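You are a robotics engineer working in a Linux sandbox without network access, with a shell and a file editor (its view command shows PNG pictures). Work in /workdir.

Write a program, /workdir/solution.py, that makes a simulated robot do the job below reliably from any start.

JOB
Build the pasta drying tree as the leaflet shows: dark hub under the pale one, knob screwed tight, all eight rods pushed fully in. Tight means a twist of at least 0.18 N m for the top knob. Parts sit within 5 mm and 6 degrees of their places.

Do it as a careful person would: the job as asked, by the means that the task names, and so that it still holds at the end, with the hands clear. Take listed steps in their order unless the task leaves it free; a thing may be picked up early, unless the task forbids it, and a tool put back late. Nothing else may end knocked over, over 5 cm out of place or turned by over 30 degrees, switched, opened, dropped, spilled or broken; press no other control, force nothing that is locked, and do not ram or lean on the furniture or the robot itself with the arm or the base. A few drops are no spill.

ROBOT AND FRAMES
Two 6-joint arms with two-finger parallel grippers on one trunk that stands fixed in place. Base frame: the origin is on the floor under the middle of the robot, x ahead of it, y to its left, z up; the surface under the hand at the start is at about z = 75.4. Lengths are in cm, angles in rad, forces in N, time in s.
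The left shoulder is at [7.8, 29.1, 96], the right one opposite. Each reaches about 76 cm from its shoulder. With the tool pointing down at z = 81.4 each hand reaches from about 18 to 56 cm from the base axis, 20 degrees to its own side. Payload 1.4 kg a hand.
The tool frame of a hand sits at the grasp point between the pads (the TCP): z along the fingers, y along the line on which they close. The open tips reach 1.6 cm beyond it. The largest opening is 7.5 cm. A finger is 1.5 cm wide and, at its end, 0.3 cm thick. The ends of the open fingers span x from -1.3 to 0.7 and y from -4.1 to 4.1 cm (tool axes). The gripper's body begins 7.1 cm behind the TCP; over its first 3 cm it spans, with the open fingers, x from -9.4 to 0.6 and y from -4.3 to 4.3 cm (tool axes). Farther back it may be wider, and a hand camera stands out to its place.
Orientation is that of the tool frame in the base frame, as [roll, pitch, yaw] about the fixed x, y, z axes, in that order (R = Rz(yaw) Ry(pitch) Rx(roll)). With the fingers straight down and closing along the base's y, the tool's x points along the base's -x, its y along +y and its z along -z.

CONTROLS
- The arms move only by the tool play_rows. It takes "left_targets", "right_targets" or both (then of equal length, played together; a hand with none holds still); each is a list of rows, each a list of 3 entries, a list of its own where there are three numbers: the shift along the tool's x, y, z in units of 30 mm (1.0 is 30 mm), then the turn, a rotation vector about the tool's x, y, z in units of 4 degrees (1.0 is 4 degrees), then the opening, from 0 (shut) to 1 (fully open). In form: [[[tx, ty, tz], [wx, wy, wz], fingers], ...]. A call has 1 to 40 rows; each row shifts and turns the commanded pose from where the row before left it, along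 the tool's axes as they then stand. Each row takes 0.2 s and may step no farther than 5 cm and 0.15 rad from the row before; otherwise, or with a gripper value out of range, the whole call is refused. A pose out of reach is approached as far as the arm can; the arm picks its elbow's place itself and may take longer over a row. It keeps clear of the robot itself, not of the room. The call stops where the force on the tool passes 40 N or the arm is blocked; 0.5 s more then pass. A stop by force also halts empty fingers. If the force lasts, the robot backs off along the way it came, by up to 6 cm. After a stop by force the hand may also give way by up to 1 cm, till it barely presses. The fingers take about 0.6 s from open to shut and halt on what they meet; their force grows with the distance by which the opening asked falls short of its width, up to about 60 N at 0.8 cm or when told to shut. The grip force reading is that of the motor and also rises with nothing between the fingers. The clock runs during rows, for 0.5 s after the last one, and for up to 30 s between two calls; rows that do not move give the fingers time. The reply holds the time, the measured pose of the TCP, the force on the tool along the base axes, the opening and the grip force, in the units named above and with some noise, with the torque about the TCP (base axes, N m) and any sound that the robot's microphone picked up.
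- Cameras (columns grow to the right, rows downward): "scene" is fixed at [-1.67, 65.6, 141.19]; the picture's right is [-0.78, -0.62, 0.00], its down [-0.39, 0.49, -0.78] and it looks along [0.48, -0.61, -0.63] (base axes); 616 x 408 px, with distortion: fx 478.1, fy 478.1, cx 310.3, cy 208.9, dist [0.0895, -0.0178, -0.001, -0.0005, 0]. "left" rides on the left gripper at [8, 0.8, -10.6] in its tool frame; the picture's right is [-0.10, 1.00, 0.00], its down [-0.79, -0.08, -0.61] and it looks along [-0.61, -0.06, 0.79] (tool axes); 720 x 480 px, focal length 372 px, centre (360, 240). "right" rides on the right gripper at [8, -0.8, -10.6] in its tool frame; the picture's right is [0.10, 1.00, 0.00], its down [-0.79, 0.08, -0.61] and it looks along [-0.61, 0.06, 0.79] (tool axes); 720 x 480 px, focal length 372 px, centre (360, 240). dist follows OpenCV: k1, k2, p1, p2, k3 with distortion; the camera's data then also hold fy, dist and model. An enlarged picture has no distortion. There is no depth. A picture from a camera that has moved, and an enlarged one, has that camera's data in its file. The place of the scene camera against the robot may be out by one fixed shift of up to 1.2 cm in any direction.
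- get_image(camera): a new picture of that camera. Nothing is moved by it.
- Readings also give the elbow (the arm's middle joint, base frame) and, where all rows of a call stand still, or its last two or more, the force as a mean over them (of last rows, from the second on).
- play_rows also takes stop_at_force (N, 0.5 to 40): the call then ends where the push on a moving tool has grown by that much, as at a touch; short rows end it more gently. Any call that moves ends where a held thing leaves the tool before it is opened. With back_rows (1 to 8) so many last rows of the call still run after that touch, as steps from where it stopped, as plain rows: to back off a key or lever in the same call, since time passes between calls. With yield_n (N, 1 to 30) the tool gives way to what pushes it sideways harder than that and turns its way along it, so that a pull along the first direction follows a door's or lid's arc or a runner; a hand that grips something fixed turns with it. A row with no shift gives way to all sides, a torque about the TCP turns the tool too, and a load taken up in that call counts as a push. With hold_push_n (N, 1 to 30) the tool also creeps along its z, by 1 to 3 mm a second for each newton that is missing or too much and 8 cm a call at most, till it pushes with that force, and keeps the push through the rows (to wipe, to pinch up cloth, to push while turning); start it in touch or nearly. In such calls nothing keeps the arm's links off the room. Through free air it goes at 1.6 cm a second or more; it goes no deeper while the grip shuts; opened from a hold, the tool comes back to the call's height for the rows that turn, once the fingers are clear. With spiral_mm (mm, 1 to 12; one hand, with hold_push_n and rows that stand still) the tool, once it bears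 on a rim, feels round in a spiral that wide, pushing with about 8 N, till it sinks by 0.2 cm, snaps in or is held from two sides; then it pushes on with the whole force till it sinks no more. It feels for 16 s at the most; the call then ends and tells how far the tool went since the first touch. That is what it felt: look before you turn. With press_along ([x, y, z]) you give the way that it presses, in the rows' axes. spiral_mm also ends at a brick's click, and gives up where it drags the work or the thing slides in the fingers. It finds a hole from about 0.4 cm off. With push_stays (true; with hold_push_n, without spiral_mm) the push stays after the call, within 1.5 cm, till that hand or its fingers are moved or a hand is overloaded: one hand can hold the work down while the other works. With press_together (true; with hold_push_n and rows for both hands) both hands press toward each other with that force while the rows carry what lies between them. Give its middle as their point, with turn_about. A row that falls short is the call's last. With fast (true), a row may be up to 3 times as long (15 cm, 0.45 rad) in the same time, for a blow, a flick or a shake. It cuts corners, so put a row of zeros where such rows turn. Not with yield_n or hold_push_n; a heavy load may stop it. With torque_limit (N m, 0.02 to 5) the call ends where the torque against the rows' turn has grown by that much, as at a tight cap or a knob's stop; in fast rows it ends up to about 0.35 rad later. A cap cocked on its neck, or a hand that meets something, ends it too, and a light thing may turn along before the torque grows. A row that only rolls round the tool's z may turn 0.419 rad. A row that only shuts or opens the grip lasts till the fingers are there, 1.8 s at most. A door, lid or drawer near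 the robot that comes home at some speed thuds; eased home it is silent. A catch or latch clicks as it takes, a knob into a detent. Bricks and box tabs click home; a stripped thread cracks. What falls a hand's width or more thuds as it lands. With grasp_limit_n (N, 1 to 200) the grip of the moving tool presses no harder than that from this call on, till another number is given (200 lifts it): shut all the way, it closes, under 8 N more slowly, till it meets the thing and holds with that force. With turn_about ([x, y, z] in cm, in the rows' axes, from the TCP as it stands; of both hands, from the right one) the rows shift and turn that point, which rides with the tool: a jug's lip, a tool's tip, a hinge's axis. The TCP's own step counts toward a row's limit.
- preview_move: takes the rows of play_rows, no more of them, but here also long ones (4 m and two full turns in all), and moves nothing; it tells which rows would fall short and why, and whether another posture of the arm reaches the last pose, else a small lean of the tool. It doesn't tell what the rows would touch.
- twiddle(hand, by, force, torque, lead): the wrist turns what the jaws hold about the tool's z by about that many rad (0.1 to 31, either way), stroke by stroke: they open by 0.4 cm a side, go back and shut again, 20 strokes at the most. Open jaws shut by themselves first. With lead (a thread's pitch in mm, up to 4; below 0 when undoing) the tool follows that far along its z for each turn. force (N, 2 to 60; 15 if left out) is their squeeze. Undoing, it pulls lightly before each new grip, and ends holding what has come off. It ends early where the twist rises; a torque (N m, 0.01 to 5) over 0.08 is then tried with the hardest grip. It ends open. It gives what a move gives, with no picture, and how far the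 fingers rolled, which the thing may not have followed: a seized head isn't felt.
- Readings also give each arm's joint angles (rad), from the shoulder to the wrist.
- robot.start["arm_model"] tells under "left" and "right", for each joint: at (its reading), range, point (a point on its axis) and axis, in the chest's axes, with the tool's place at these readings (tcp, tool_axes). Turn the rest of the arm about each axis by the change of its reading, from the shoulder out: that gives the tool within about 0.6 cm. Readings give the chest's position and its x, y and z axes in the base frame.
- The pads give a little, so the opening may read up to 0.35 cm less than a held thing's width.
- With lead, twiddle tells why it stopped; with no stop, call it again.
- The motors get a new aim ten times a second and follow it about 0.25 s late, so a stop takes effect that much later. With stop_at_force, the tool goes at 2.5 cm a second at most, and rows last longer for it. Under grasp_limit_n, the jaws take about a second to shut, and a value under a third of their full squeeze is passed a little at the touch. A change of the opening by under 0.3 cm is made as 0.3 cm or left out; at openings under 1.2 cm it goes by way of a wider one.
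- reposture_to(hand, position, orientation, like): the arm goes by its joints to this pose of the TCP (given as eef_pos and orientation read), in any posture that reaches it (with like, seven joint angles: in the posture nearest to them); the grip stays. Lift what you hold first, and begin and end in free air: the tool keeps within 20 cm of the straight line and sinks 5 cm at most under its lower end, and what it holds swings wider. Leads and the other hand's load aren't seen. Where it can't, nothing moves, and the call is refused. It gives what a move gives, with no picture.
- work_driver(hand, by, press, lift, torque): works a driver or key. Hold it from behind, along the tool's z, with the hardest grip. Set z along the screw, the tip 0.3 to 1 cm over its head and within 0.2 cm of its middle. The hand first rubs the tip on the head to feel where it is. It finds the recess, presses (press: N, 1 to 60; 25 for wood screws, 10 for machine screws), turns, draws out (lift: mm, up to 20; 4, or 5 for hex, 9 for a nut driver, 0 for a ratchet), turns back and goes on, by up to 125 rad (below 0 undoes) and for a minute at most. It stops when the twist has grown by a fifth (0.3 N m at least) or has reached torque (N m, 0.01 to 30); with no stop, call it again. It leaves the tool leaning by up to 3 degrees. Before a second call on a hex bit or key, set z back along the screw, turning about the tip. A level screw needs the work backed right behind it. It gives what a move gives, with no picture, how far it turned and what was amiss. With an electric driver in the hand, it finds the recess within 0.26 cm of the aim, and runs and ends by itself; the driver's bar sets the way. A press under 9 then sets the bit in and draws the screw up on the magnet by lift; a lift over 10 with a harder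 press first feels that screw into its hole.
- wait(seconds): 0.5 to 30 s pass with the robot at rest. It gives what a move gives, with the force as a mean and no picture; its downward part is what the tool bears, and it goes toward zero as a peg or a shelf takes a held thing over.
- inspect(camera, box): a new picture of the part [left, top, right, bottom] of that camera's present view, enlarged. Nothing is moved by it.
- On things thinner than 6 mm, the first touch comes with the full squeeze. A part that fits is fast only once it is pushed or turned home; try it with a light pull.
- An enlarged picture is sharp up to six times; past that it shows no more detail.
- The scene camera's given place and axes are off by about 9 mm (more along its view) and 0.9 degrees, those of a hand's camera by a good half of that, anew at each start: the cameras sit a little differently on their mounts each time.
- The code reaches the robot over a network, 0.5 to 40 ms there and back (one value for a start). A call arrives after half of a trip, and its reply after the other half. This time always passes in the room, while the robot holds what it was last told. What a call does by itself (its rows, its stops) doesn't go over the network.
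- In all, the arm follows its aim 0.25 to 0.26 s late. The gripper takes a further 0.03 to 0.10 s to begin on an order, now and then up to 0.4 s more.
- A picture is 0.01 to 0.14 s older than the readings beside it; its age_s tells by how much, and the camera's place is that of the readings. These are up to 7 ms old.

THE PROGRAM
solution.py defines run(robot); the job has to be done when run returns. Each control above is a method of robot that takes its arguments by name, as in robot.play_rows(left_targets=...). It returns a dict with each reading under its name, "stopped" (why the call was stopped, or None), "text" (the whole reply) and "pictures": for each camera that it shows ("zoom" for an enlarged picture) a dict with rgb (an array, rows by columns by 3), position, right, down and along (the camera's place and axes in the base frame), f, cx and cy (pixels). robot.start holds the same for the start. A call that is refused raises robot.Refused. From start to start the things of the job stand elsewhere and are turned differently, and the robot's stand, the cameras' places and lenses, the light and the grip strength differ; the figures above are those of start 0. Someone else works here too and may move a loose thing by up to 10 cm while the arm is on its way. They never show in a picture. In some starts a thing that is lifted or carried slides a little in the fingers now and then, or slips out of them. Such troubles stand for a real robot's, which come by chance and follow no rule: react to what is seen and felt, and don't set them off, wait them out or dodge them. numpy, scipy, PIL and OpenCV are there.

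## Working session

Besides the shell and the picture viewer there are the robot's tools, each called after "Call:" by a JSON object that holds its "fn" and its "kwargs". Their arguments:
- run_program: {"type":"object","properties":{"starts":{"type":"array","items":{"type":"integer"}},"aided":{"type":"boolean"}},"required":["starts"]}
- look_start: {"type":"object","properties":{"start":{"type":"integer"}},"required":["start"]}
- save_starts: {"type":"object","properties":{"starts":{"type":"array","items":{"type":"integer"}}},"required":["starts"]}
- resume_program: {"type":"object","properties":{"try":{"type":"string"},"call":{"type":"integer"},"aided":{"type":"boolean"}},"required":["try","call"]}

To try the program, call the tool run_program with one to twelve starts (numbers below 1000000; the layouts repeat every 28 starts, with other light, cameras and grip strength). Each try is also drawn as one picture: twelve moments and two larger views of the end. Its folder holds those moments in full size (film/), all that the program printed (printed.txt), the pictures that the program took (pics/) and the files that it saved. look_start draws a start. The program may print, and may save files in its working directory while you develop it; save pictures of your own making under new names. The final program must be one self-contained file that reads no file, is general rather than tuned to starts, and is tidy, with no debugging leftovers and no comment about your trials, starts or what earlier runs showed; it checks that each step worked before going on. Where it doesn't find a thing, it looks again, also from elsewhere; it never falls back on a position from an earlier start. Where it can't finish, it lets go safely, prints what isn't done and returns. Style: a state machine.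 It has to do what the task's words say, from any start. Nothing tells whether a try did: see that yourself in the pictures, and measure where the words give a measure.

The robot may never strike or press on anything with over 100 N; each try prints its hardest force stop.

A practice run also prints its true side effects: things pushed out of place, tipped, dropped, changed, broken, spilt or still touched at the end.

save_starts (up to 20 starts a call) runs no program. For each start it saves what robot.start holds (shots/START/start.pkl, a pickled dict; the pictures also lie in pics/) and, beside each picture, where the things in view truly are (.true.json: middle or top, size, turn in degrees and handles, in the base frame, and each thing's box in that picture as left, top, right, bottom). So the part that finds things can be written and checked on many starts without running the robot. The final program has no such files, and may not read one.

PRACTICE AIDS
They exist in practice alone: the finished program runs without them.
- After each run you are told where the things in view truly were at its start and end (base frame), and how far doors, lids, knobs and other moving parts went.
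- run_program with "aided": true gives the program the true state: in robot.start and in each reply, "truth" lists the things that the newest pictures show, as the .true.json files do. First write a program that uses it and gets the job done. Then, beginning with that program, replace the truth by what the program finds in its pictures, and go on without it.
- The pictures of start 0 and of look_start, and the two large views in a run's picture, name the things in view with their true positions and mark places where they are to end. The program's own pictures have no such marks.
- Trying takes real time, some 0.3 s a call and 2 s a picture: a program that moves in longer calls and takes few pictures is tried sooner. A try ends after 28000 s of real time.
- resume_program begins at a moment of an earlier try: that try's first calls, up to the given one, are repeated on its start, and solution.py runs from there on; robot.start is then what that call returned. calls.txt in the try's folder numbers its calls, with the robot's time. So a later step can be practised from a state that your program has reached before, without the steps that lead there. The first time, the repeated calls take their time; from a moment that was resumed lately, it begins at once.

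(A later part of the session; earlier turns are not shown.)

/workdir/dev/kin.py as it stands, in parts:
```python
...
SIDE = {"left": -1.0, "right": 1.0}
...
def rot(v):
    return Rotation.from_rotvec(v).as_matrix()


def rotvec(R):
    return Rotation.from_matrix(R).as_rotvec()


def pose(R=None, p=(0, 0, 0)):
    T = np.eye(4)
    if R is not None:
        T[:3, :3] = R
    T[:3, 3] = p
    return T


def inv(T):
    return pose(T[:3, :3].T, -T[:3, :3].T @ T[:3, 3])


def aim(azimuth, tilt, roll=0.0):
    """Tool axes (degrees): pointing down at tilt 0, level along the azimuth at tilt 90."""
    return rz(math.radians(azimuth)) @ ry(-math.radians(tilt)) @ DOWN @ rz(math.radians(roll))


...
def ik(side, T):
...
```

Call:
{"fn": "run_program", "kwargs": {"starts": [16], "aided": true}}

```text
start 16: the program ran to its end; ended at 51 s after 61 calls; force stops 0; side effects: none; picture: runs/005_start16/film.png
truly, at the start (base frame, cm): square post middle [62.0, -24.0, 90.8], turned -90.0 degrees; dark hub middle [62.0, 31.0, 78.0], turned -90.0 degrees; drying rod middle [46.0, 29.5, 78.1], turned 0.0 degrees; drying rod middle [46.0, 33.7, 78.1], turned 0.0 degrees; drying rod middle [46.0, 37.9, 78.1], turned 0.0 degrees; drying rod middle [46.0, 42.1, 78.1], turned 0.0 degrees; pale hub middle [62.0, 40.5, 78.0], turned -90.0 degrees; drying rod middle [46.0, -13.5, 78.1], turned 0.0 degrees; drying rod middle [46.0, -17.7, 78.1], turned 0.0 degrees; drying rod middle [46.0, -21.9, 78.1], turned 0.0 degrees; drying rod middle [46.0, -26.1, 78.1], turned 0.0 degrees; top knob middle [66.4, -12.5, 78.2], turned 41.0 degrees; blue work board middle [52.0, 8.0, 77.5], turned -90.0 degrees; marble base middle [53.0, 8.0, 78.9], turned -90.0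 degrees
truly, at the end (base frame, cm): square post middle [62.0, -24.0, 90.8], turned -90.0 degrees; dark hub middle [62.0, 31.0, 78.0], turned -90.0 degrees; drying rod middle [46.0, 29.5, 78.1], turned 0.0 degrees; drying rod middle [46.0, 33.7, 78.1], turned 0.0 degrees; drying rod middle [46.0, 37.9, 78.1], turned 0.0 degrees; drying rod middle [46.0, 42.1, 78.1], turned 0.0 degrees; pale hub middle [62.0, 40.5, 78.0], turned -90.0 degrees; drying rod middle [46.0, -13.5, 78.1], turned 0.0 degrees; drying rod middle [46.0, -17.7, 78.1], turned 0.0 degrees; drying rod middle [46.0, -21.9, 78.1], turned 0.0 degrees; drying rod middle [46.0, -26.1, 78.1], turned 0.0 degrees; top knob middle [66.4, -12.5, 78.2], turned 41.0 degrees; marble base middle [53.0, 8.0, 78.9], turned -90.0 degrees; blue work board middle [52.0, 8.0, 77.5], turned -90.0 degrees
 0.01] None
step 2 -1 t 43.3 wall 0.7 meas-cmd [-0.08  0.07  0.09] [-0.01  0.08 -0.38] dq [-0.32 -0.3  -0.11  0.43 -0.57 -0.32] F [1.4, 0.1, 0.1] [0.02, 0.06, -0.03] None
step 2 -1 t 44.0 wall 0.7 meas-cmd [-0.05  0.07  0.18] [-0.09 -0.07 -0.38] dq [-0.32 -0.33 -0.19  0.36 -0.69 -0.32] F [-0.2, 0.6, 1.1] [0.03, 0.09, -0.03] None
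step 2 -1 t 44.7 wall 0.7 meas-cmd [0.11 0.06 0.32] [-0.18 -0.28 -0.27] dq [-0.38 -0.25 -0.32  0.36 -0.69 -0.32] F [2.5, -2.1, 2.0] [0.04, 0.13, 0.04] None
step 2 -1 t 45.4 wall 0.7 meas-cmd [-0.01  0.01  0.17] [-0.09 -0.07 -0.38] dq [-0.32 -0.23 -0.22  0.41 -0.57 -0.26] F [-0.5, 0.7, 2.0] [0.04, 0.05, -0.01] None
step 2 -1 t 46.1 wall 0.7 meas-cmd [-0.06  0.03  0.18] [-0.06 -0.02 -0.27] dq [-0.32 -0.34 -0.17  0.47 -0.57 -0.26] F [0.6, 0.6, 0.0] [0.0, 0.04, -0.02] None
step 2 -1 t 46.8 wall 0.8 meas-cmd [ 0.   -0.01  0.13] [-0.09 -0.07 -0.27] dq [-0.2  -0.16 -0.13  0.19 -0.46 -0.26] F [-0.3, 1.1, 0.8] [0.06, 0.05, -0.04] None
step 2 -1 t 47.5 wall 0.7 meas-cmd [0.03 0.   0.2 ] [-0.09 -0.07 -0.27] dq [-0.32 -0.22 -0.25  0.37 -0.57 -0.26] F [0.2, 0.9, 1.3] [0.0, 0.02, -0.04] None
1.379514217376709 taken dict_keys(['stopped', 'text', 'taken', 'truth', 'pictures'])
left hand would fall short: row 1 (row 1: the arm is stretched; short by 17.6 cm and 0.0 rad; no clear posture reaches the last pose from here)
rep t 48.4 wall 1.0 meas-cmd [ 0.05 -0.1  -0.02] [0.11 0.41 0.13] dq [ 0.18  0.28 -0.47  0.65  0.25  0.1 ] F [3.9, -1.6, -0.2] [0.07, -0.06, 0.03] None
clock: 48.4
left_eef_pos: [40.05, 15.9, 99.98]
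left_orientation: [-3.135, 1.389, 2.714]
left_ft_force: [3.9, -1.6, -0.2]
left_torque: [0.07, -0.06, 0.03]
left_finger_gap: 7.49
left_gripper_force: 0.0
left_joint angles: [0.36, -0.401, 0.0, 2.693, -0.538, 1.497, -0.012]
left_elbow: [-1.81, 32.9, 120.32]
right_eef_pos: [39.73, -29.97, 88.37]
right_orientation: [-3.138, 0.0, -3.134]
right_ft_force: [0.1, -0.5, -0.1]
right_torque: [-0.03, 0.01, 0.0]
right_finger_gap: 7.49
right_gripper_force: 0.0
right_joint angles: [0.003, 0.469, 0.0, 1.628, 1.044, 1.574, -0.003]
right_elbow: [19.89, -29.9, 119.6]
chest position: [0.0, 0.0, 96.0]
chest axes: [[1.0, 0.0, 0.0], [0.0, 1.0, 0.0], [0.0, 0.0, 1.0]]
zero t 49.5 wall 1.1 meas-cmd [ 0.1  -0.02 -0.03] [0.11 0.41 0.13] dq [ 0.06  0.28 -0.47  0.65  0.08  0.1 ] F [1.9, -1.1, 1.6] [0.04, 0.01, 0.06] None
zero t 50.6 wall 1.1 meas-cmd [ 0.09 -0.02 -0.03] [0.11 0.41 0.13] dq [ 0.06  0.28 -0.47  0.65  0.08  0.1 ] F [0.5, -1.1, 0.8] [0.02, 0.0, 0.07] None
```

```bash
cd /workdir; grep -E "^(zero|move|wait|step|dict)" runs/005_start16/printed.txt | cut -c1-175; head -5 runs/005_start16/calls.txt
```

```text
zero t 0.8 wall 0.8 meas-cmd [0. 0. 0.] [0. 0. 0.] dq [-0.06 -0.06  0.11 -0.07  0.05  0.03] F [-0.4, 0.2, -0.4] [-0.02, -0.01, 0.03] None
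dict_keys(['stopped', 'text', 'clock', 'left_eef_pos', 'left_orientation', 'left_ft_force', 'left_mean force', 'left_torque', 'left_finger_gap', 'left_gripper_force', 'left_jo
zero t 1.5 wall 0.7 meas-cmd [0. 0. 0.] [0. 0. 0.] dq [-0.06 -0.06  0.11 -0.07  0.05  0.03] F [0.0, 0.1, -0.1] [0.02, -0.02, 0.01] None
zero t 2.2 wall 0.7 meas-cmd [0. 0. 0.] [0. 0. 0.] dq [-0.06 -0.06  0.11 -0.07  0.05  0.03] F [0.3, -0.3, 0.1] [0.0, 0.02, 0.01] None
move t 6.6 wall 4.3 meas-cmd [0.08 0.33 0.12] [-0.24 -0.13 -0.01] dq [-0.89 -0.34  0.04  0.15 -0.86 -0.26] F [3.2, -1.8, 2.6] [0.02, 0.12, 0.12] None
zero t 7.7 wall 1.4 meas-cmd [0.03 0.28 0.07] [-0.19 -0.03 -0.06] dq [-0.78 -0.34  0.04  0.15 -0.8  -0.26] F [-0.4, -0.8, 0.7] [0.0, 0.05, 0.03] None
zero t 8.8 wall 1.0 meas-cmd [0.03 0.28 0.07] [-0.19 -0.03 -0.06] dq [-0.78 -0.34  0.04  0.15 -0.8  -0.26] F [0.5, 0.3, 0.5] [-0.01, 0.04, 0.02] None
zero t 9.9 wall 1.0 meas-cmd [0.02 0.26 0.07] [-0.19 -0.03 -0.06] dq [-0.78 -0.34  0.04  0.15 -0.8  -0.26] F [0.4, -0.1, 2.0] [0.02, 0.07, 0.04] None
wait t 13.4 wall 3.1 meas-cmd [0.01 0.26 0.06] [-0.19 -0.03 -0.06] dq [-0.78 -0.34  0.04  0.15 -0.8  -0.26] F [0.3, 1.2, 1.1] [0.03, 0.05, -0.01] None
step 0 +1 t 14.1 wall 1.1 meas-cmd [-0.14  0.24 -0.2 ] [ 0.    0.45 -0.11] dq [-0.53 -0.21  0.35  0.21 -0.63 -0.17] F [-3.8, 1.2, -0.7] [0.03, 0.09, 0.02] None
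step 0 +1 t 14.8 wall 0.7 meas-cmd [-0.16  0.19 -0.26] [-0.03  0.47 -0.1 ] dq [-0.39 -0.13  0.38  0.22 -0.47 -0.07] F [-1.8, 1.5, 0.6] [-0.02, 0.06, 0.02] None
step 0 +1 t 15.6 wall 0.7 meas-cmd [-0.23  0.18 -0.2 ] [-0.03  0.47 -0.1 ] dq [-0.32 -0.28  0.41  0.39 -0.36 -0.03] F [-2.6, 1.2, 0.2] [0.04, 0.08, 0.03] None
step 0 +1 t 16.3 wall 0.7 meas-cmd [-0.18  0.19 -0.24] [-0.02  0.34 -0.06] dq [-0.42 -0.32  0.39  0.16 -0.54 -0.06] F [-2.3, 0.6, -0.7] [0.04, 0.03, 0.03] None
step 0 +1 t 17.0 wall 0.7 meas-cmd [-0.26  0.13 -0.12] [-0.02  0.34 -0.06] dq [-0.24 -0.46  0.43  0.32 -0.39  0.04] F [-1.8, -0.3, -0.2] [0.04, 0.02, 0.06] None
step 0 +1 t 17.7 wall 0.7 meas-cmd [-0.2   0.07 -0.2 ] [ 0.03  0.44 -0.06] dq [-0.17 -0.15  0.35  0.19 -0.29  0.01] F [-2.2, 0.2, -0.3] [0.02, 0.07, 0.02] None
step 0 +1 t 18.4 wall 0.7 meas-cmd [-0.14  0.04 -0.21] [ 0.03  0.44 -0.06] dq [-0.11 -0.06  0.17  0.11 -0.25 -0.01] F [-6.0, 0.4, -1.8] [-0.02, -0.01, 0.09] None
step 0 +1 t 19.1 wall 0.7 meas-cmd [-0.21  0.08 -0.19] [ 0.03  0.44 -0.06] dq [-0.11 -0.26  0.33  0.26 -0.33  0.02] F [-1.7, 0.1, 0.5] [0.0, 0.02, 0.06] None
step 0 -1 t 19.8 wall 1.0 meas-cmd [-0.07 -0.04 -0.11] [-0.07  0.23 -0.29] dq [-0.11  0.11 -0.    0.11 -0.36 -0.01] F [4.6, -2.4, 0.2] [0.01, 0.0, -0.05] None
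step 0 -1 t 20.5 wall 0.7 meas-cmd [ 0.13 -0.03  0.09] [-0.11  0.   -0.19] dq [-0.29  0.25 -0.33 -0.04 -0.52 -0.16] F [3.6, -1.4, 0.8] [0.0, 0.03, -0.04] None
step 0 -1 t 21.2 wall 0.7 meas-cmd [ 0.19 -0.05  0.13] [-0.19 -0.15 -0.37] dq [-0.24  0.34 -0.37 -0.19 -0.56 -0.25] F [3.8, -0.8, 1.4] [0.0, 0.0, -0.06] None
step 0 -1 t 21.9 wall 0.7 meas-cmd [ 0.23 -0.06  0.13] [-0.18 -0.28 -0.38] dq [-0.36  0.31 -0.3  -0.36 -0.6  -0.28] F [3.6, -0.3, -0.4] [-0.04, -0.02, 0.01] None
step 0 -1 t 22.7 wall 0.7 meas-cmd [ 0.25 -0.07  0.16] [-0.23 -0.32 -0.54] dq [-0.32  0.4  -0.39 -0.41 -0.7  -0.38] F [4.7, -2.0, 1.4] [0.01, 0.03, -0.03] None
step 0 -1 t 23.4 wall 0.7 meas-cmd [ 0.23 -0.07  0.18] [-0.23 -0.32 -0.43] dq [-0.39  0.27 -0.31 -0.29 -0.75 -0.36] F [1.1, 0.3, 0.0] [-0.04, -0.04, -0.02] None
step 0 -1 t 24.1 wall 0.7 meas-cmd [ 0.23 -0.05  0.16] [-0.16 -0.23 -0.5 ] dq [-0.3   0.36 -0.34 -0.36 -0.69 -0.34] F [0.3, 1.0, -2.9] [-0.04, -0.11, -0.09] None
step 0 -1 t 24.8 wall 0.7 meas-cmd [ 0.27 -0.05  0.29] [-0.23 -0.45 -0.5 ] dq [-0.38  0.29 -0.48 -0.14 -0.8  -0.44] F [3.9, -0.4, -0.4] [-0.07, -0.12, -0.04] None
step 1 +1 t 25.5 wall 1.1 meas-cmd [ 0.23 -0.1   0.26] [-0.2  -0.46 -0.28] dq [-0.14  0.22 -0.49 -0.23 -0.45 -0.2 ] F [1.5, -0.7, 0.0] [-0.05, -0.01, -0.02] None
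step 1 +1 t 26.2 wall 0.7 meas-cmd [ 0.29 -0.14  0.29] [-0.28 -0.43 -0.14] dq [-0.07  0.42 -0.5  -0.32 -0.28  0.03] F [1.2, -1.2, 0.3] [-0.01, -0.03, 0.04] None
step 1 +1 t 26.9 wall 0.7 meas-cmd [ 0.23 -0.13  0.26] [-0.26 -0.31 -0.08] dq [-0.    0.28 -0.45 -0.25 -0.15  0.04] F [1.3, -1.0, 0.4] [0.0, 0.01, 0.04] None
step 1 +1 t 27.6 wall 0.7 meas-cmd [ 0.22 -0.08  0.16] [-0.23 -0.26 -0.08] dq [-0.21  0.42 -0.33 -0.34 -0.37 -0.01] F [2.7, -2.5, 0.0] [-0.01, 0.01, 0.07] None
step 1 +1 t 28.4 wall 0.7 meas-cmd [ 0.24 -0.12  0.15] [-0.23 -0.26  0.04] dq [-0.02  0.39 -0.33 -0.21 -0.13  0.06] F [1.7, -0.9, 0.0] [-0.06, -0.04, 0.04] None
step 1 +1 t 29.1 wall 0.7 meas-cmd [ 0.3  -0.06  0.17] [-0.28 -0.23 -0.06] dq [-0.17  0.46 -0.44 -0.31 -0.29  0.07] F [1.8, -1.0, -0.7] [-0.02, -0.06, 0.06] None
step 1 +1 t 29.8 wall 0.7 meas-cmd [ 0.14 -0.24  0.12] [-0.28 -0.23 -0.06] dq [ 0.26  0.25 -0.38 -0.23  0.13  0.2 ] F [1.6, 0.1, 2.9] [0.03, 0.1, -0.03] None
step 1 +1 t 30.5 wall 0.7 meas-cmd [ 0.19 -0.17  0.17] [-0.28 -0.23 -0.06] dq [ 0.11  0.37 -0.36 -0.34  0.04  0.16] F [4.4, -1.9, 2.4] [0.01, 0.1, 0.03] None
step 1 -1 t 31.2 wall 1.0 meas-cmd [0.11 0.   0.11] [-0.24 -0.13 -0.18] dq [-0.26  0.19 -0.15 -0.12 -0.38 -0.08] F [0.8, -0.6, -0.8] [-0.03, 0.0, 0.03] None
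step 1 -1 t 31.9 wall 0.6 meas-cmd [0.06 0.06 0.09] [-0.19 -0.15 -0.25] dq [-0.46  0.   -0.04 -0.02 -0.63 -0.21] F [-1.9, 3.6, -1.4] [0.03, 0.07, -0.05] None
step 1 -1 t 32.6 wall 0.7 meas-cmd [-0.02  0.04  0.09] [-0.14 -0.05 -0.48] dq [-0.42 -0.19  0.07  0.08 -0.7  -0.34] F [1.6, 0.7, 0.7] [0.02, 0.02, -0.06] None
step 1 -1 t 33.3 wall 0.7 meas-cmd [-0.06  0.07 -0.03] [-0.09  0.05 -0.37] dq [-0.38 -0.21  0.18  0.06 -0.77 -0.29] F [-1.9, 1.7, -0.2] [0.02, 0.02, -0.07] None
step 1 -1 t 34.0 wall 0.7 meas-cmd [-0.14  0.09 -0.17] [ 0.03  0.31 -0.48] dq [-0.29 -0.12  0.3   0.1  -0.67 -0.36] F [-1.3, 1.4, -0.3] [0.04, 0.05, -0.05] None
step 1 -1 t 34.8 wall 0.7 meas-cmd [-0.16  0.12 -0.21] [ 0.08  0.42 -0.48] dq [-0.47 -0.09  0.3   0.19 -0.79 -0.37] F [-1.3, 1.4, -0.5] [0.04, 0.0, -0.06] None
step 1 -1 t 35.5 wall 0.7 meas-cmd [-0.14  0.11 -0.27] [ 0.08  0.42 -0.48] dq [-0.43 -0.01  0.31  0.05 -0.8  -0.43] F [-1.5, 0.9, 0.4] [0.0, 0.01, -0.04] None
step 1 -1 t 36.2 wall 0.7 meas-cmd [-0.14  0.15 -0.27] [ 0.13  0.39 -0.38] dq [-0.38 -0.11  0.33  0.03 -0.8  -0.32] F [-1.3, 2.1, 0.5] [0.05, 0.1, -0.06] None
step 2 +1 t 36.9 wall 1.2 meas-cmd [-0.06  0.12 -0.25] [-0.01  0.08 -0.38] dq [-0.49  0.12  0.5  -0.44 -0.8  -0.44] F [-0.5, 1.0, -1.3] [-0.02, -0.05, -0.08] None
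step 2 +1 t 37.6 wall 0.7 meas-cmd [-0.05  0.08 -0.35] [ 0.04  0.19 -0.49] dq [-0.38  0.24  0.57 -0.62 -0.8  -0.44] F [0.9, 1.1, -1.0] [-0.01, -0.03, -0.03] None
step 2 +1 t 38.3 wall 0.7 meas-cmd [-0.08  0.12 -0.36] [ 0.04  0.19 -0.49] dq [-0.38  0.17  0.58 -0.56 -0.8  -0.44] F [1.0, 0.4, -2.4] [-0.01, -0.12, -0.03] None
step 2 +1 t 39.0 wall 0.7 meas-cmd [-0.03  0.06 -0.29] [ 0.01  0.13 -0.49] dq [-0.38  0.15  0.48 -0.45 -0.69 -0.32] F [0.9, 0.8, -0.7] [-0.01, -0.02, -0.03] None
step 2 +1 t 39.7 wall 0.7 meas-cmd [-0.01  0.04 -0.22] [ 0.01  0.13 -0.49] dq [-0.32  0.3   0.33 -0.44 -0.69 -0.32] F [0.4, 1.5, -1.5] [-0.05, -0.05, -0.08] None
step 2 +1 t 40.4 wall 0.7 meas-cmd [-0.05  0.05 -0.3 ] [ 0.01  0.13 -0.49] dq [-0.38  0.16  0.46 -0.6  -0.69 -0.32] F [0.4, 0.9, -1.7] [-0.04, -0.04, -0.05] None
step 2 +1 t 41.1 wall 0.7 meas-cmd [ 0.07  0.05 -0.22] [ 0.01  0.13 -0.38] dq [-0.38  0.35  0.25 -0.53 -0.69 -0.32] F [-0.4, 0.0, -1.8] [0.02, -0.07, -0.02] None
step 2 +1 t 41.9 wall 0.7 meas-cmd [-0.06  0.05 -0.21] [ 0.04  0.19 -0.49] dq [-0.32  0.08  0.34 -0.23 -0.69 -0.32] F [2.2, 0.5, -0.1] [-0.01, 0.01, -0.09] None
step 2 -1 t 42.6 wall 1.1 meas-cmd [-0.01  0.08  0.02] [-0.04  0.03 -0.38] dq [-0.38 -0.11 -0.03  0.16 -0.69 -0.32] F [1.0, 0.4, 1.5] [0.03, 0.04, 0.01] None
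step 2 -1 t 43.3 wall 0.7 meas-cmd [-0.08  0.07  0.09] [-0.01  0.08 -0.38] dq [-0.32 -0.3  -0.11  0.43 -0.57 -0.32] F [1.4, 0.1, 0.1] [0.02, 0.06, -0.03] None
step 2 -1 t 44.0 wall 0.7 meas-cmd [-0.05  0.07  0.18] [-0.09 -0.07 -0.38] dq [-0.32 -0.33 -0.19  0.36 -0.69 -0.32] F [-0.2, 0.6, 1.1] [0.03, 0.09, -0.03] None
step 2 -1 t 44.7 wall 0.7 meas-cmd [0.11 0.06 0.32] [-0.18 -0.28 -0.27] dq [-0.38 -0.25 -0.32  0.36 -0.69 -0.32] F [2.5, -2.1, 2.0] [0.04, 0.13, 0.04] None
step 2 -1 t 45.4 wall 0.7 meas-cmd [-0.01  0.01  0.17] [-0.09 -0.07 -0.38] dq [-0.32 -0.23 -0.22  0.41 -0.57 -0.26] F [-0.5, 0.7, 2.0] [0.04, 0.05, -0.01] None
step 2 -1 t 46.1 wall 0.7 meas-cmd [-0.06  0.03  0.18] [-0.06 -0.02 -0.27] dq [-0.32 -0.34 -0.17  0.47 -0.57 -0.26] F [0.6, 0.6, 0.0] [0.0, 0.04, -0.02] None
step 2 -1 t 46.8 wall 0.8 meas-cmd [ 0.   -0.01  0.13] [-0.09 -0.07 -0.27] dq [-0.2  -0.16 -0.13  0.19 -0.46 -0.26] F [-0.3, 1.1, 0.8] [0.06, 0.05, -0.04] None
step 2 -1 t 47.5 wall 0.7 meas-cmd [0.03 0.   0.2 ] [-0.09 -0.07 -0.27] dq [-0.32 -0.22 -0.25  0.37 -0.57 -0.26] F [0.2, 0.9, 1.3] [0.0, 0.02, -0.04] None
zero t 49.5 wall 1.1 meas-cmd [ 0.1  -0.02 -0.03] [0.11 0.41 0.13] dq [ 0.06  0.28 -0.47  0.65  0.08  0.1 ] F [1.9, -1.1, 1.6] [0.04, 0.01, 0.06] None
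zero t 50.6 wall 1.1 meas-cmd [ 0.09 -0.02 -0.03] [0.11 0.41 0.13] dq [ 0.06  0.28 -0.47  0.65  0.08  0.1 ] F [0.5, -1.1, 0.8] [0.02, 0.0, 0.07] None
1 0.8 s play_rows
2 1.5 s play_rows
3 2.2 s play_rows
4 6.6 s play_rows
5 7.7 s play_rows
```

```bash
cd /workdir
cat > dev/explib.py <<'E'
import time, pickle, cv2
np.set_printoptions(precision=2,suppress=True,linewidth=200)
def rd(r,side):
    return pose(Rotation.from_euler('xyz',r[side+'_orientation']).as_matrix(),r[side+'_eef_pos'])
def row(P,Q,grip):
    d=inv(P)@Q
    return [(d[:3,3]/3).tolist(),(np.degrees(rotvec(d[:3,:3]))/4).tolist(),grip]
def line(A,B,n=None,step=3.0,turn=0.1):
    D=inv(A)@B; w=rotvec(D[:3,:3])
    n=n or max(1,int(math.ceil(max(np.linalg.norm(D[:3,3])/step,np.linalg.norm(w)/turn))))
    return [pose(A[:3,:3]@rot(w*k/n),A[:3,3]+(B[:3,3]-A[:3,3])*k/n) for k in range(1,n+1)]
class X:
    def __init__(s,robot,cmd=None,grip=None):
        s.robot=robot; s.r=robot.start; s.C=cmd or {k:rd(s.r,k) for k in SIDE}; s.g=grip or {k:1.0 for k in SIDE}; s.log=[]
    def q(s,side): return np.delete(s.r[side+'_joint angles'],2)
    def show(s,side,tag):
        r=s.r;M=rd(r,side);C=s.C[side]
        print(tag,side,'t',r['clock'],'pos',M[:3,3],'m-c',M[:3,3]-C[:3,3],np.degrees(rotvec(M[:3,:3]@C[:3,:3].T)),'F',r[side+'_ft_force'],r[side+'_torque'],'gap',r[side+'_finger_gap'],r[side+'_gripper_force'],r['stopped'] or '',' | '.join(l for l in r['text'].split('\n') if not l.startswith(('left_','right_','chest','clock'))))
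    def play(s,paths,tag='',**k):
        a={}
        n=max(len(p) for p in paths.values())
        for side,p in paths.items():
            p=list(p)+[p[-1]]*(n-len(p))
            a[side+'_targets']=[row(P,Q,s.g[side]) for P,Q in zip([s.C[side]]+p[:-1],p)]
            s.C[side]=p[-1]
        s.r=s.robot.play_rows(**a,**k)
        for side in paths: s.show(side,tag)
        return s.r
    def go(s,side,B,tag='',n=None,step=3.0,turn=0.1,**k):
        if ik(side,B) is None: print('NO IK',tag,B[:3,3]); return None
        return s.play({side:line(s.C[side],B,n,step,turn)},tag,**k)
    def by(s,side,d,tag='',**k): return s.go(side,pose(s.C[side][:3,:3],s.C[side][:3,3]+d),tag,**k)
    def grip(s,side,g,**k):
        s.g[side]=g; return s.play({side:[s.C[side]]},'grip',**k)
    def pic(s,cam,box=None,tag=''):
        r=s.robot.get_image(camera=cam) if box is None else s.robot.inspect(camera=cam,box=[float(b) for b in box])
        p=dict(r['pictures'][cam if box is None else 'zoom'])
        p.update(cam=cam,tag=tag,truth=r.get('truth'),q={k:s.q(k) for k in SIDE},C=dict(s.C),gap={k:s.r[k+'_finger_gap'] for k in SIDE},zoom=box)
        s.log.append(p); return p
    def zoom(s,cam,P,half,tag=''):
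        if cam=='scene': p=s.robot.start['pictures']['scene']
        else:
            T=rd(s.r,cam); sg=SIDE[cam]
            p=dict(position=(T@[8,-.8*sg,-10.6,1])[:3],right=T[:3,:3]@[.098*sg,.995,0],down=T[:3,:3]@[-.787,.077*sg,-.612],along=T[:3,:3]@[-.609,.06*sg,.791],f=372.2,cx=360,cy=240)
        d=np.array(P)-p['position'];z=d@p['along'];u=p['cx']+p['f']*(d@p['right'])/z;v=p['cy']+p['f']*(d@p['down'])/z;h=half*p['f']/z
        return s.pic(cam,[u-1.5*h,v-h,u+1.5*h,v+h],tag)
    def save(s):
        pickle.dump(dict(log=s.log,C=s.C,g=s.g),open('log.pkl','wb'))
def look(side,target,az,tilt,dist,up=15,roll=0):
    R=aim(az,tilt,roll); a=math.radians(37.6-up)
    d=np.array([-math.sin(a),0,math.cos(a)])
    return pose(R,np.array(target)-R@(np.array([8,-.8*SIDE[side],-10.6])+dist*d))
E
cat > dev/e2.py <<'E'
def run(robot):
    x=X(robot)
    bx,by=43,3
    try:
        x.pic('left',tag='start');x.pic('right',tag='start')
        x.go('right',pose(aim(-10,30),[30,-25,100]))
        for tag,T in [('hubs',look('left',[52,30.5,78],0,10,30)),('hubs',look('left',[52,30.5,78],0,30,22)),('dark',look('left',[52,26,78],0,10,17)),('pale',look('left',[52,35.5,78],0,10,17)),('pale',look('left',[52,35.5,78],-30,20,20)),
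                      ('rods',look('left',[36,31,78],0,-10,28)),('rods',look('left',[36,31,78],40,0,26)),('rods',look('left',[36,31,78],-50,10,26)),
                      ('base',look('left',[43,3,80],-35,10,28)),('base',look('left',[43,3,80],-35,30,20)),('base',look('left',[43,3,81],-35,-5,16)),('base',look('left',[43,3,81],-80,30,20)),('base',look('left',[43,3,81],0,30,20))]:
            if x.go('left',T,tag) is None: continue
            x.pic('left',tag=tag)
            P={'dark':[52,26,78],'pale':[52,35.5,78],'base':[43,3,80.5]}.get(tag)
            if P: x.zoom('left',P,4.5,tag+'z')
        x.go('left',pose(aim(-20,30),[32,22,98]))
        for tag,T in [('post',look('right',[52,-29,79],0,20,30)),('knob',look('right',[49.4,-22.2,78],10,35,20)),('top',look('right',[52,-29,101],0,70,24,up=10)),('top',look('right',[52,-29,101],25,65,22,up=10)),('top',look('right',[52,-29,92],-20,50,36,up=10)),('rods',look('right',[36,-25,78],0,-10,28))]:
            if x.go('right',T,tag) is None: continue
            x.pic('right',tag=tag)
            P={'post':[52,-29,79],'knob':[49.4,-22.2,78],'top':[52,-29,101]}.get(tag)
            if P: x.zoom('right',P,5.5,tag+'z')
        x.go('right',pose(aim(0,30),[33,-15,98]))
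        x.go('right',pose(aim(30,70),[43,-3,98]))
        for g,T in [(1.0,look('left',[37,-6,101],-75,60,32,up=10)),(0.15,look('left',[37,-6,101],-75,60,32,up=10))]:
            x.grip('right',g)
            x.go('left',T);x.pic('left',tag='grip');x.zoom('scene',[37,-6,101],16,'grip');x.pic('right',tag='grip')
        x.pic('scene')
    finally: x.save()
E
cat dev/kin.py dev/explib.py dev/e2.py > solution.py
cat > /tmp/dry.py <<'E'
import sys,pickle
ns={};exec(open('/workdir/solution.py').read(),ns)
class R:
    start=pickle.load(open(f'/workdir/shots/{sys.argv[1]}/start.pkl','rb'))
    def play_rows(s,**k):
        assert all(len(v)<=40 for n,v in k.items() if n.endswith('targets')); return s.start
    def get_image(s,camera): return s.start
    def wait(s,**k): return s.start
    def inspect(s,camera,box): return dict(pictures=dict(zoom={}))
ns['X'].show=lambda s,side,tag: print(tag,side,s.C[side][:3,3])
ns['X'].save=lambda s:None
ns['run'](R())
E
python3 /tmp/dry.py 18
```

```text
 right [ 30. -25. 100.]
hubs left [45.56 29.7  94.22]
hubs left [46.75 29.7  86.18]
dark left [52.56 25.2  83.27]
pale left [52.56 34.7  83.27]
pale left [49.53 36.   85.5 ]
rods left [35.93 30.2  93.5 ]
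rods left [34.99 29.11 91.4 ]
rods left [32.63 33.77 90.85]
base left [38.15  5.42 94.54]
base left [39.54  4.44 86.97]
NO IK base [44.35  1.08 84.99]
base left [41.58  6.47 87.97]
base left [39.34  2.2  87.97]
 left [32. 22. 98.]
post right [ 42.84 -28.2   93.86]
knob right [ 45.07 -22.15  84.62]
top right [ 40.91 -28.2  101.72]
top right [ 43.51 -32.07 102.77]
top right [ 31.7  -20.76  99.05]
rods right [ 35.93 -24.2   93.5 ]
 right [ 33. -15.  98.]
 right [43. -3. 98.]
grip right [43. -3. 98.]
 left [ 31.36  11.94 103.97]
grip right [43. -3. 98.]
 left [ 31.36  11.94 103.97]
```

Call:
{"fn": "run_program", "kwargs": {"starts": [18], "aided": true}}

```text
start 18: the program ran to its end; ended at 51 s after 65 calls; force stops 0; side effects: none; picture: runs/006_start18/film.png
truly, at the start (base frame, cm): square post middle [52.0, -29.0, 90.8], turned -90.0 degrees; dark hub middle [52.0, 26.0, 78.0], turned -90.0 degrees; drying rod middle [36.0, 24.5, 78.1], turned 0.0 degrees; drying rod middle [36.0, 28.7, 78.1], turned 0.0 degrees; drying rod middle [36.0, 32.9, 78.1], turned 0.0 degrees; drying rod middle [36.0, 37.1, 78.1], turned 0.0 degrees; pale hub middle [52.0, 35.5, 78.0], turned -90.0 degrees; drying rod middle [36.0, -18.5, 78.1], turned 0.0 degrees; drying rod middle [36.0, -22.7, 78.1], turned 0.0 degrees; drying rod middle [36.0, -26.9, 78.1], turned 0.0 degrees; drying rod middle [36.0, -31.1, 78.1], turned 0.0 degrees; top knob middle [49.4, -22.2, 78.2], turned -14.0 degrees; marble base middle [43.0, 3.0, 78.9], turned -90.0 degrees; blue work board middle [42.0, 3.0, 77.5], turned -90.0 degrees
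truly, at the end (base frame, cm): square post middle [52.0, -29.0, 90.8], turned -90.0 degrees; dark hub middle [52.0, 26.0, 78.0], turned -90.0 degrees; drying rod middle [36.0, 24.5, 78.1], turned 0.0 degrees; drying rod middle [36.0, 28.7, 78.1], turned 0.0 degrees; drying rod middle [36.0, 32.9, 78.1], turned 0.0 degrees; drying rod middle [36.0, 37.1, 78.1], turned 0.0 degrees; pale hub middle [52.0, 35.5, 78.0], turned -90.0 degrees; drying rod middle [36.0, -18.5, 78.1], turned 0.0 degrees; drying rod middle [36.0, -22.7, 78.1], turned 0.0 degrees; drying rod middle [36.0, -26.9, 78.1], turned 0.0 degrees; drying rod middle [36.0, -31.1, 78.1], turned 0.0 degrees; top knob middle [49.4, -22.2, 78.2], turned -14.0 degrees; marble base middle [43.0, 3.0, 78.9], turned -90.0 degrees; blue work board middle [42.0, 3.0, 77.5], turned -90.0 degrees; pasta tree leaflet middle [72.5, 3.0, 88.7], turned -90.0 degrees
 0.0  left joints allow a turn about the tool's z of: [2.094, -2.269]
post right t 31.4 pos [ 42.65 -28.12  93.85] m-c [-0.19  0.08 -0.01] [0.09 0.   0.12] F [-7.7, 1.0, -2.8] [-0.03, -0.02, -0.05] gap 7.5 0.1  right joints allow a turn about the tool's z of: [2.094, -2.094]
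knob right t 32.8 pos [ 45.11 -22.23  85.01] m-c [ 0.04 -0.08  0.39] [ 0.22 -0.26 -0.28] F [6.1, 0.9, -0.3] [0.08, 0.08, 0.05] gap 7.5 0.0  right joints allow a turn about the tool's z of: [2.094, -2.094]
top right t 34.7 pos [ 40.97 -28.19 101.83] m-c [0.06 0.01 0.11] [-0.03 -0.13  0.23] F [1.6, 1.7, -2.1] [0.01, -0.11, -0.05] gap 7.5 0.0  right joints allow a turn about the tool's z of: [2.094, -2.094]
top right t 36.3 pos [ 43.39 -31.87 102.7 ] m-c [-0.12  0.2  -0.07] [ 0.36 -0.18 -0.12] F [-0.2, 1.9, -3.2] [-0.03, -0.09, -0.09] gap 7.5 0.0  right joints allow a turn about the tool's z of: [2.443, -1.745]
top right t 38.6 pos [ 31.76 -20.84  98.93] m-c [ 0.06 -0.08 -0.12] [ 0.22 -0.1   0.2 ] F [-0.5, -4.2, -2.3] [0.08, -0.01, 0.11] gap 7.5 0.1  right joints allow a turn about the tool's z of: [1.222, -3.142]
rods right t 41.4 pos [ 35.84 -24.08  93.5 ] m-c [-0.09  0.12  0.  ] [-0.37 -0.2  -0.03] F [-7.4, 0.1, -2.4] [-0.04, -0.08, -0.06] gap 7.5 0.0  right joints allow a turn about the tool's z of: [1.92, -2.269]
 right t 43.4 pos [ 33.1 -15.   98. ] m-c [0.1 0.  0. ] [-0.03  0.49 -0.11] F [3.3, 0.3, 1.9] [-0.02, 0.07, 0.03] gap 7.5 0.1  right joints allow a turn about the tool's z of: [1.571, -2.793]
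 right t 45.7 pos [43.1  -3.18 98.29] m-c [ 0.1  -0.18  0.29] [ 0.2  -0.1  -0.16] F [-1.0, 0.9, 2.0] [-0.07, 0.11, -0.05] gap 7.5 0.1  right joints allow a turn about the tool's z of: [1.92, -2.094]
grip right t 46.4 pos [43.07 -3.12 98.28] m-c [ 0.07 -0.12  0.28] [ 0.2  -0.1  -0.05] F [0.0, -0.5, 1.4] [0.01, 0.02, -0.03] gap 7.5 0.1  right joints allow a turn about the tool's z of: [1.92, -2.094]
 left t 49.1 pos [ 31.24  12.05 103.69] m-c [-0.12  0.11 -0.28] [0.18 0.46 0.44] F [-2.0, -0.6, -1.8] [0.09, 0.02, 0.08] gap 7.5 0.1  left joints allow a turn about the tool's z of: [1.396, -2.967]
grip right t 50.3 pos [43.03 -3.08 98.21] m-c [ 0.03 -0.08  0.21] [ 0.2  -0.1  -0.05] F [-1.3, -1.4, -0.4] [0.05, -0.02, 0.01] gap 1.15 0.1  right joints allow a turn about the tool's z of: [1.92, -2.094]
 left t 51.0 pos [ 31.24  12.05 103.7 ] m-c [-0.12  0.11 -0.27] [0.18 0.46 0.44] F [-2.7, -0.2, -1.7] [0.0, 0.01, 0.04] gap 7.5 0.1  left joints allow a turn about the tool's z of: [1.396, -2.967]
```

```bash
cd /workdir; ls runs/006_start18; cat > dev/mont.py <<'E'
import cv2,numpy as np,pickle
def mont(ims,path,cols=3,w=600,labels=None):
    out=[]
    for i,im in enumerate(ims):
        im=cv2.resize(im,(w,w*2//3),interpolation=cv2.INTER_AREA if im.shape[1]>w else cv2.INTER_CUBIC).copy()
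        cv2.putText(im,str(labels[i] if labels else i),(4,18),0,0.6,(255,255,0),2);out.append(im)
    while len(out)%cols: out.append(out[0]*0)
    cv2.imwrite(path,np.vstack([np.hstack(out[i:i+cols]) for i in range(0,len(out),cols)])[...,::-1])
E
python3 - <<'E'
import sys;sys.path.insert(0,'dev')
from mont import *
L=pickle.load(open('runs/006_start18/log.pkl','rb'))['log']
print([(i,p['tag']) for i,p in enumerate(L)])
def m(ids,f,**k): mont([L[i]['rgb'] for i in ids],f,labels=ids,**k)
m([2,3,4,5,6,7,9,10,13,15,16,18],'/tmp/a.jpg')
m([21,23,24,25,26,28,29,31,32,33,34,35],'/tmp/b.jpg')
E
```

```text
calls.txt
film
film.png
log.pkl
pics
printed.txt
solution.py
[(0, 'start'), (1, 'start'), (2, 'hubs'), (3, 'hubs'), (4, 'dark'), (5, 'darkz'), (6, 'pale'), (7, 'palez'), (8, 'pale'), (9, 'palez'), (10, 'rods'), (11, 'rods'), (12, 'rods'), (13, 'base'), (14, 'basez'), (15, 'base'), (16, 'basez'), (17, 'base'), (18, 'basez'), (19, 'base'), (20, 'basez'), (21, 'post'), (22, 'postz'), (23, 'knob'), (24, 'knobz'), (25, 'top'), (26, 'topz'), (27, 'top'), (28, 'topz'), (29, 'top'), (30, 'topz'), (31, 'rods'), (32, 'grip'), (33, 'grip'), (34, 'grip'), (35, 'grip'), (36, 'grip'), (37, 'grip'), (38, '')]
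```

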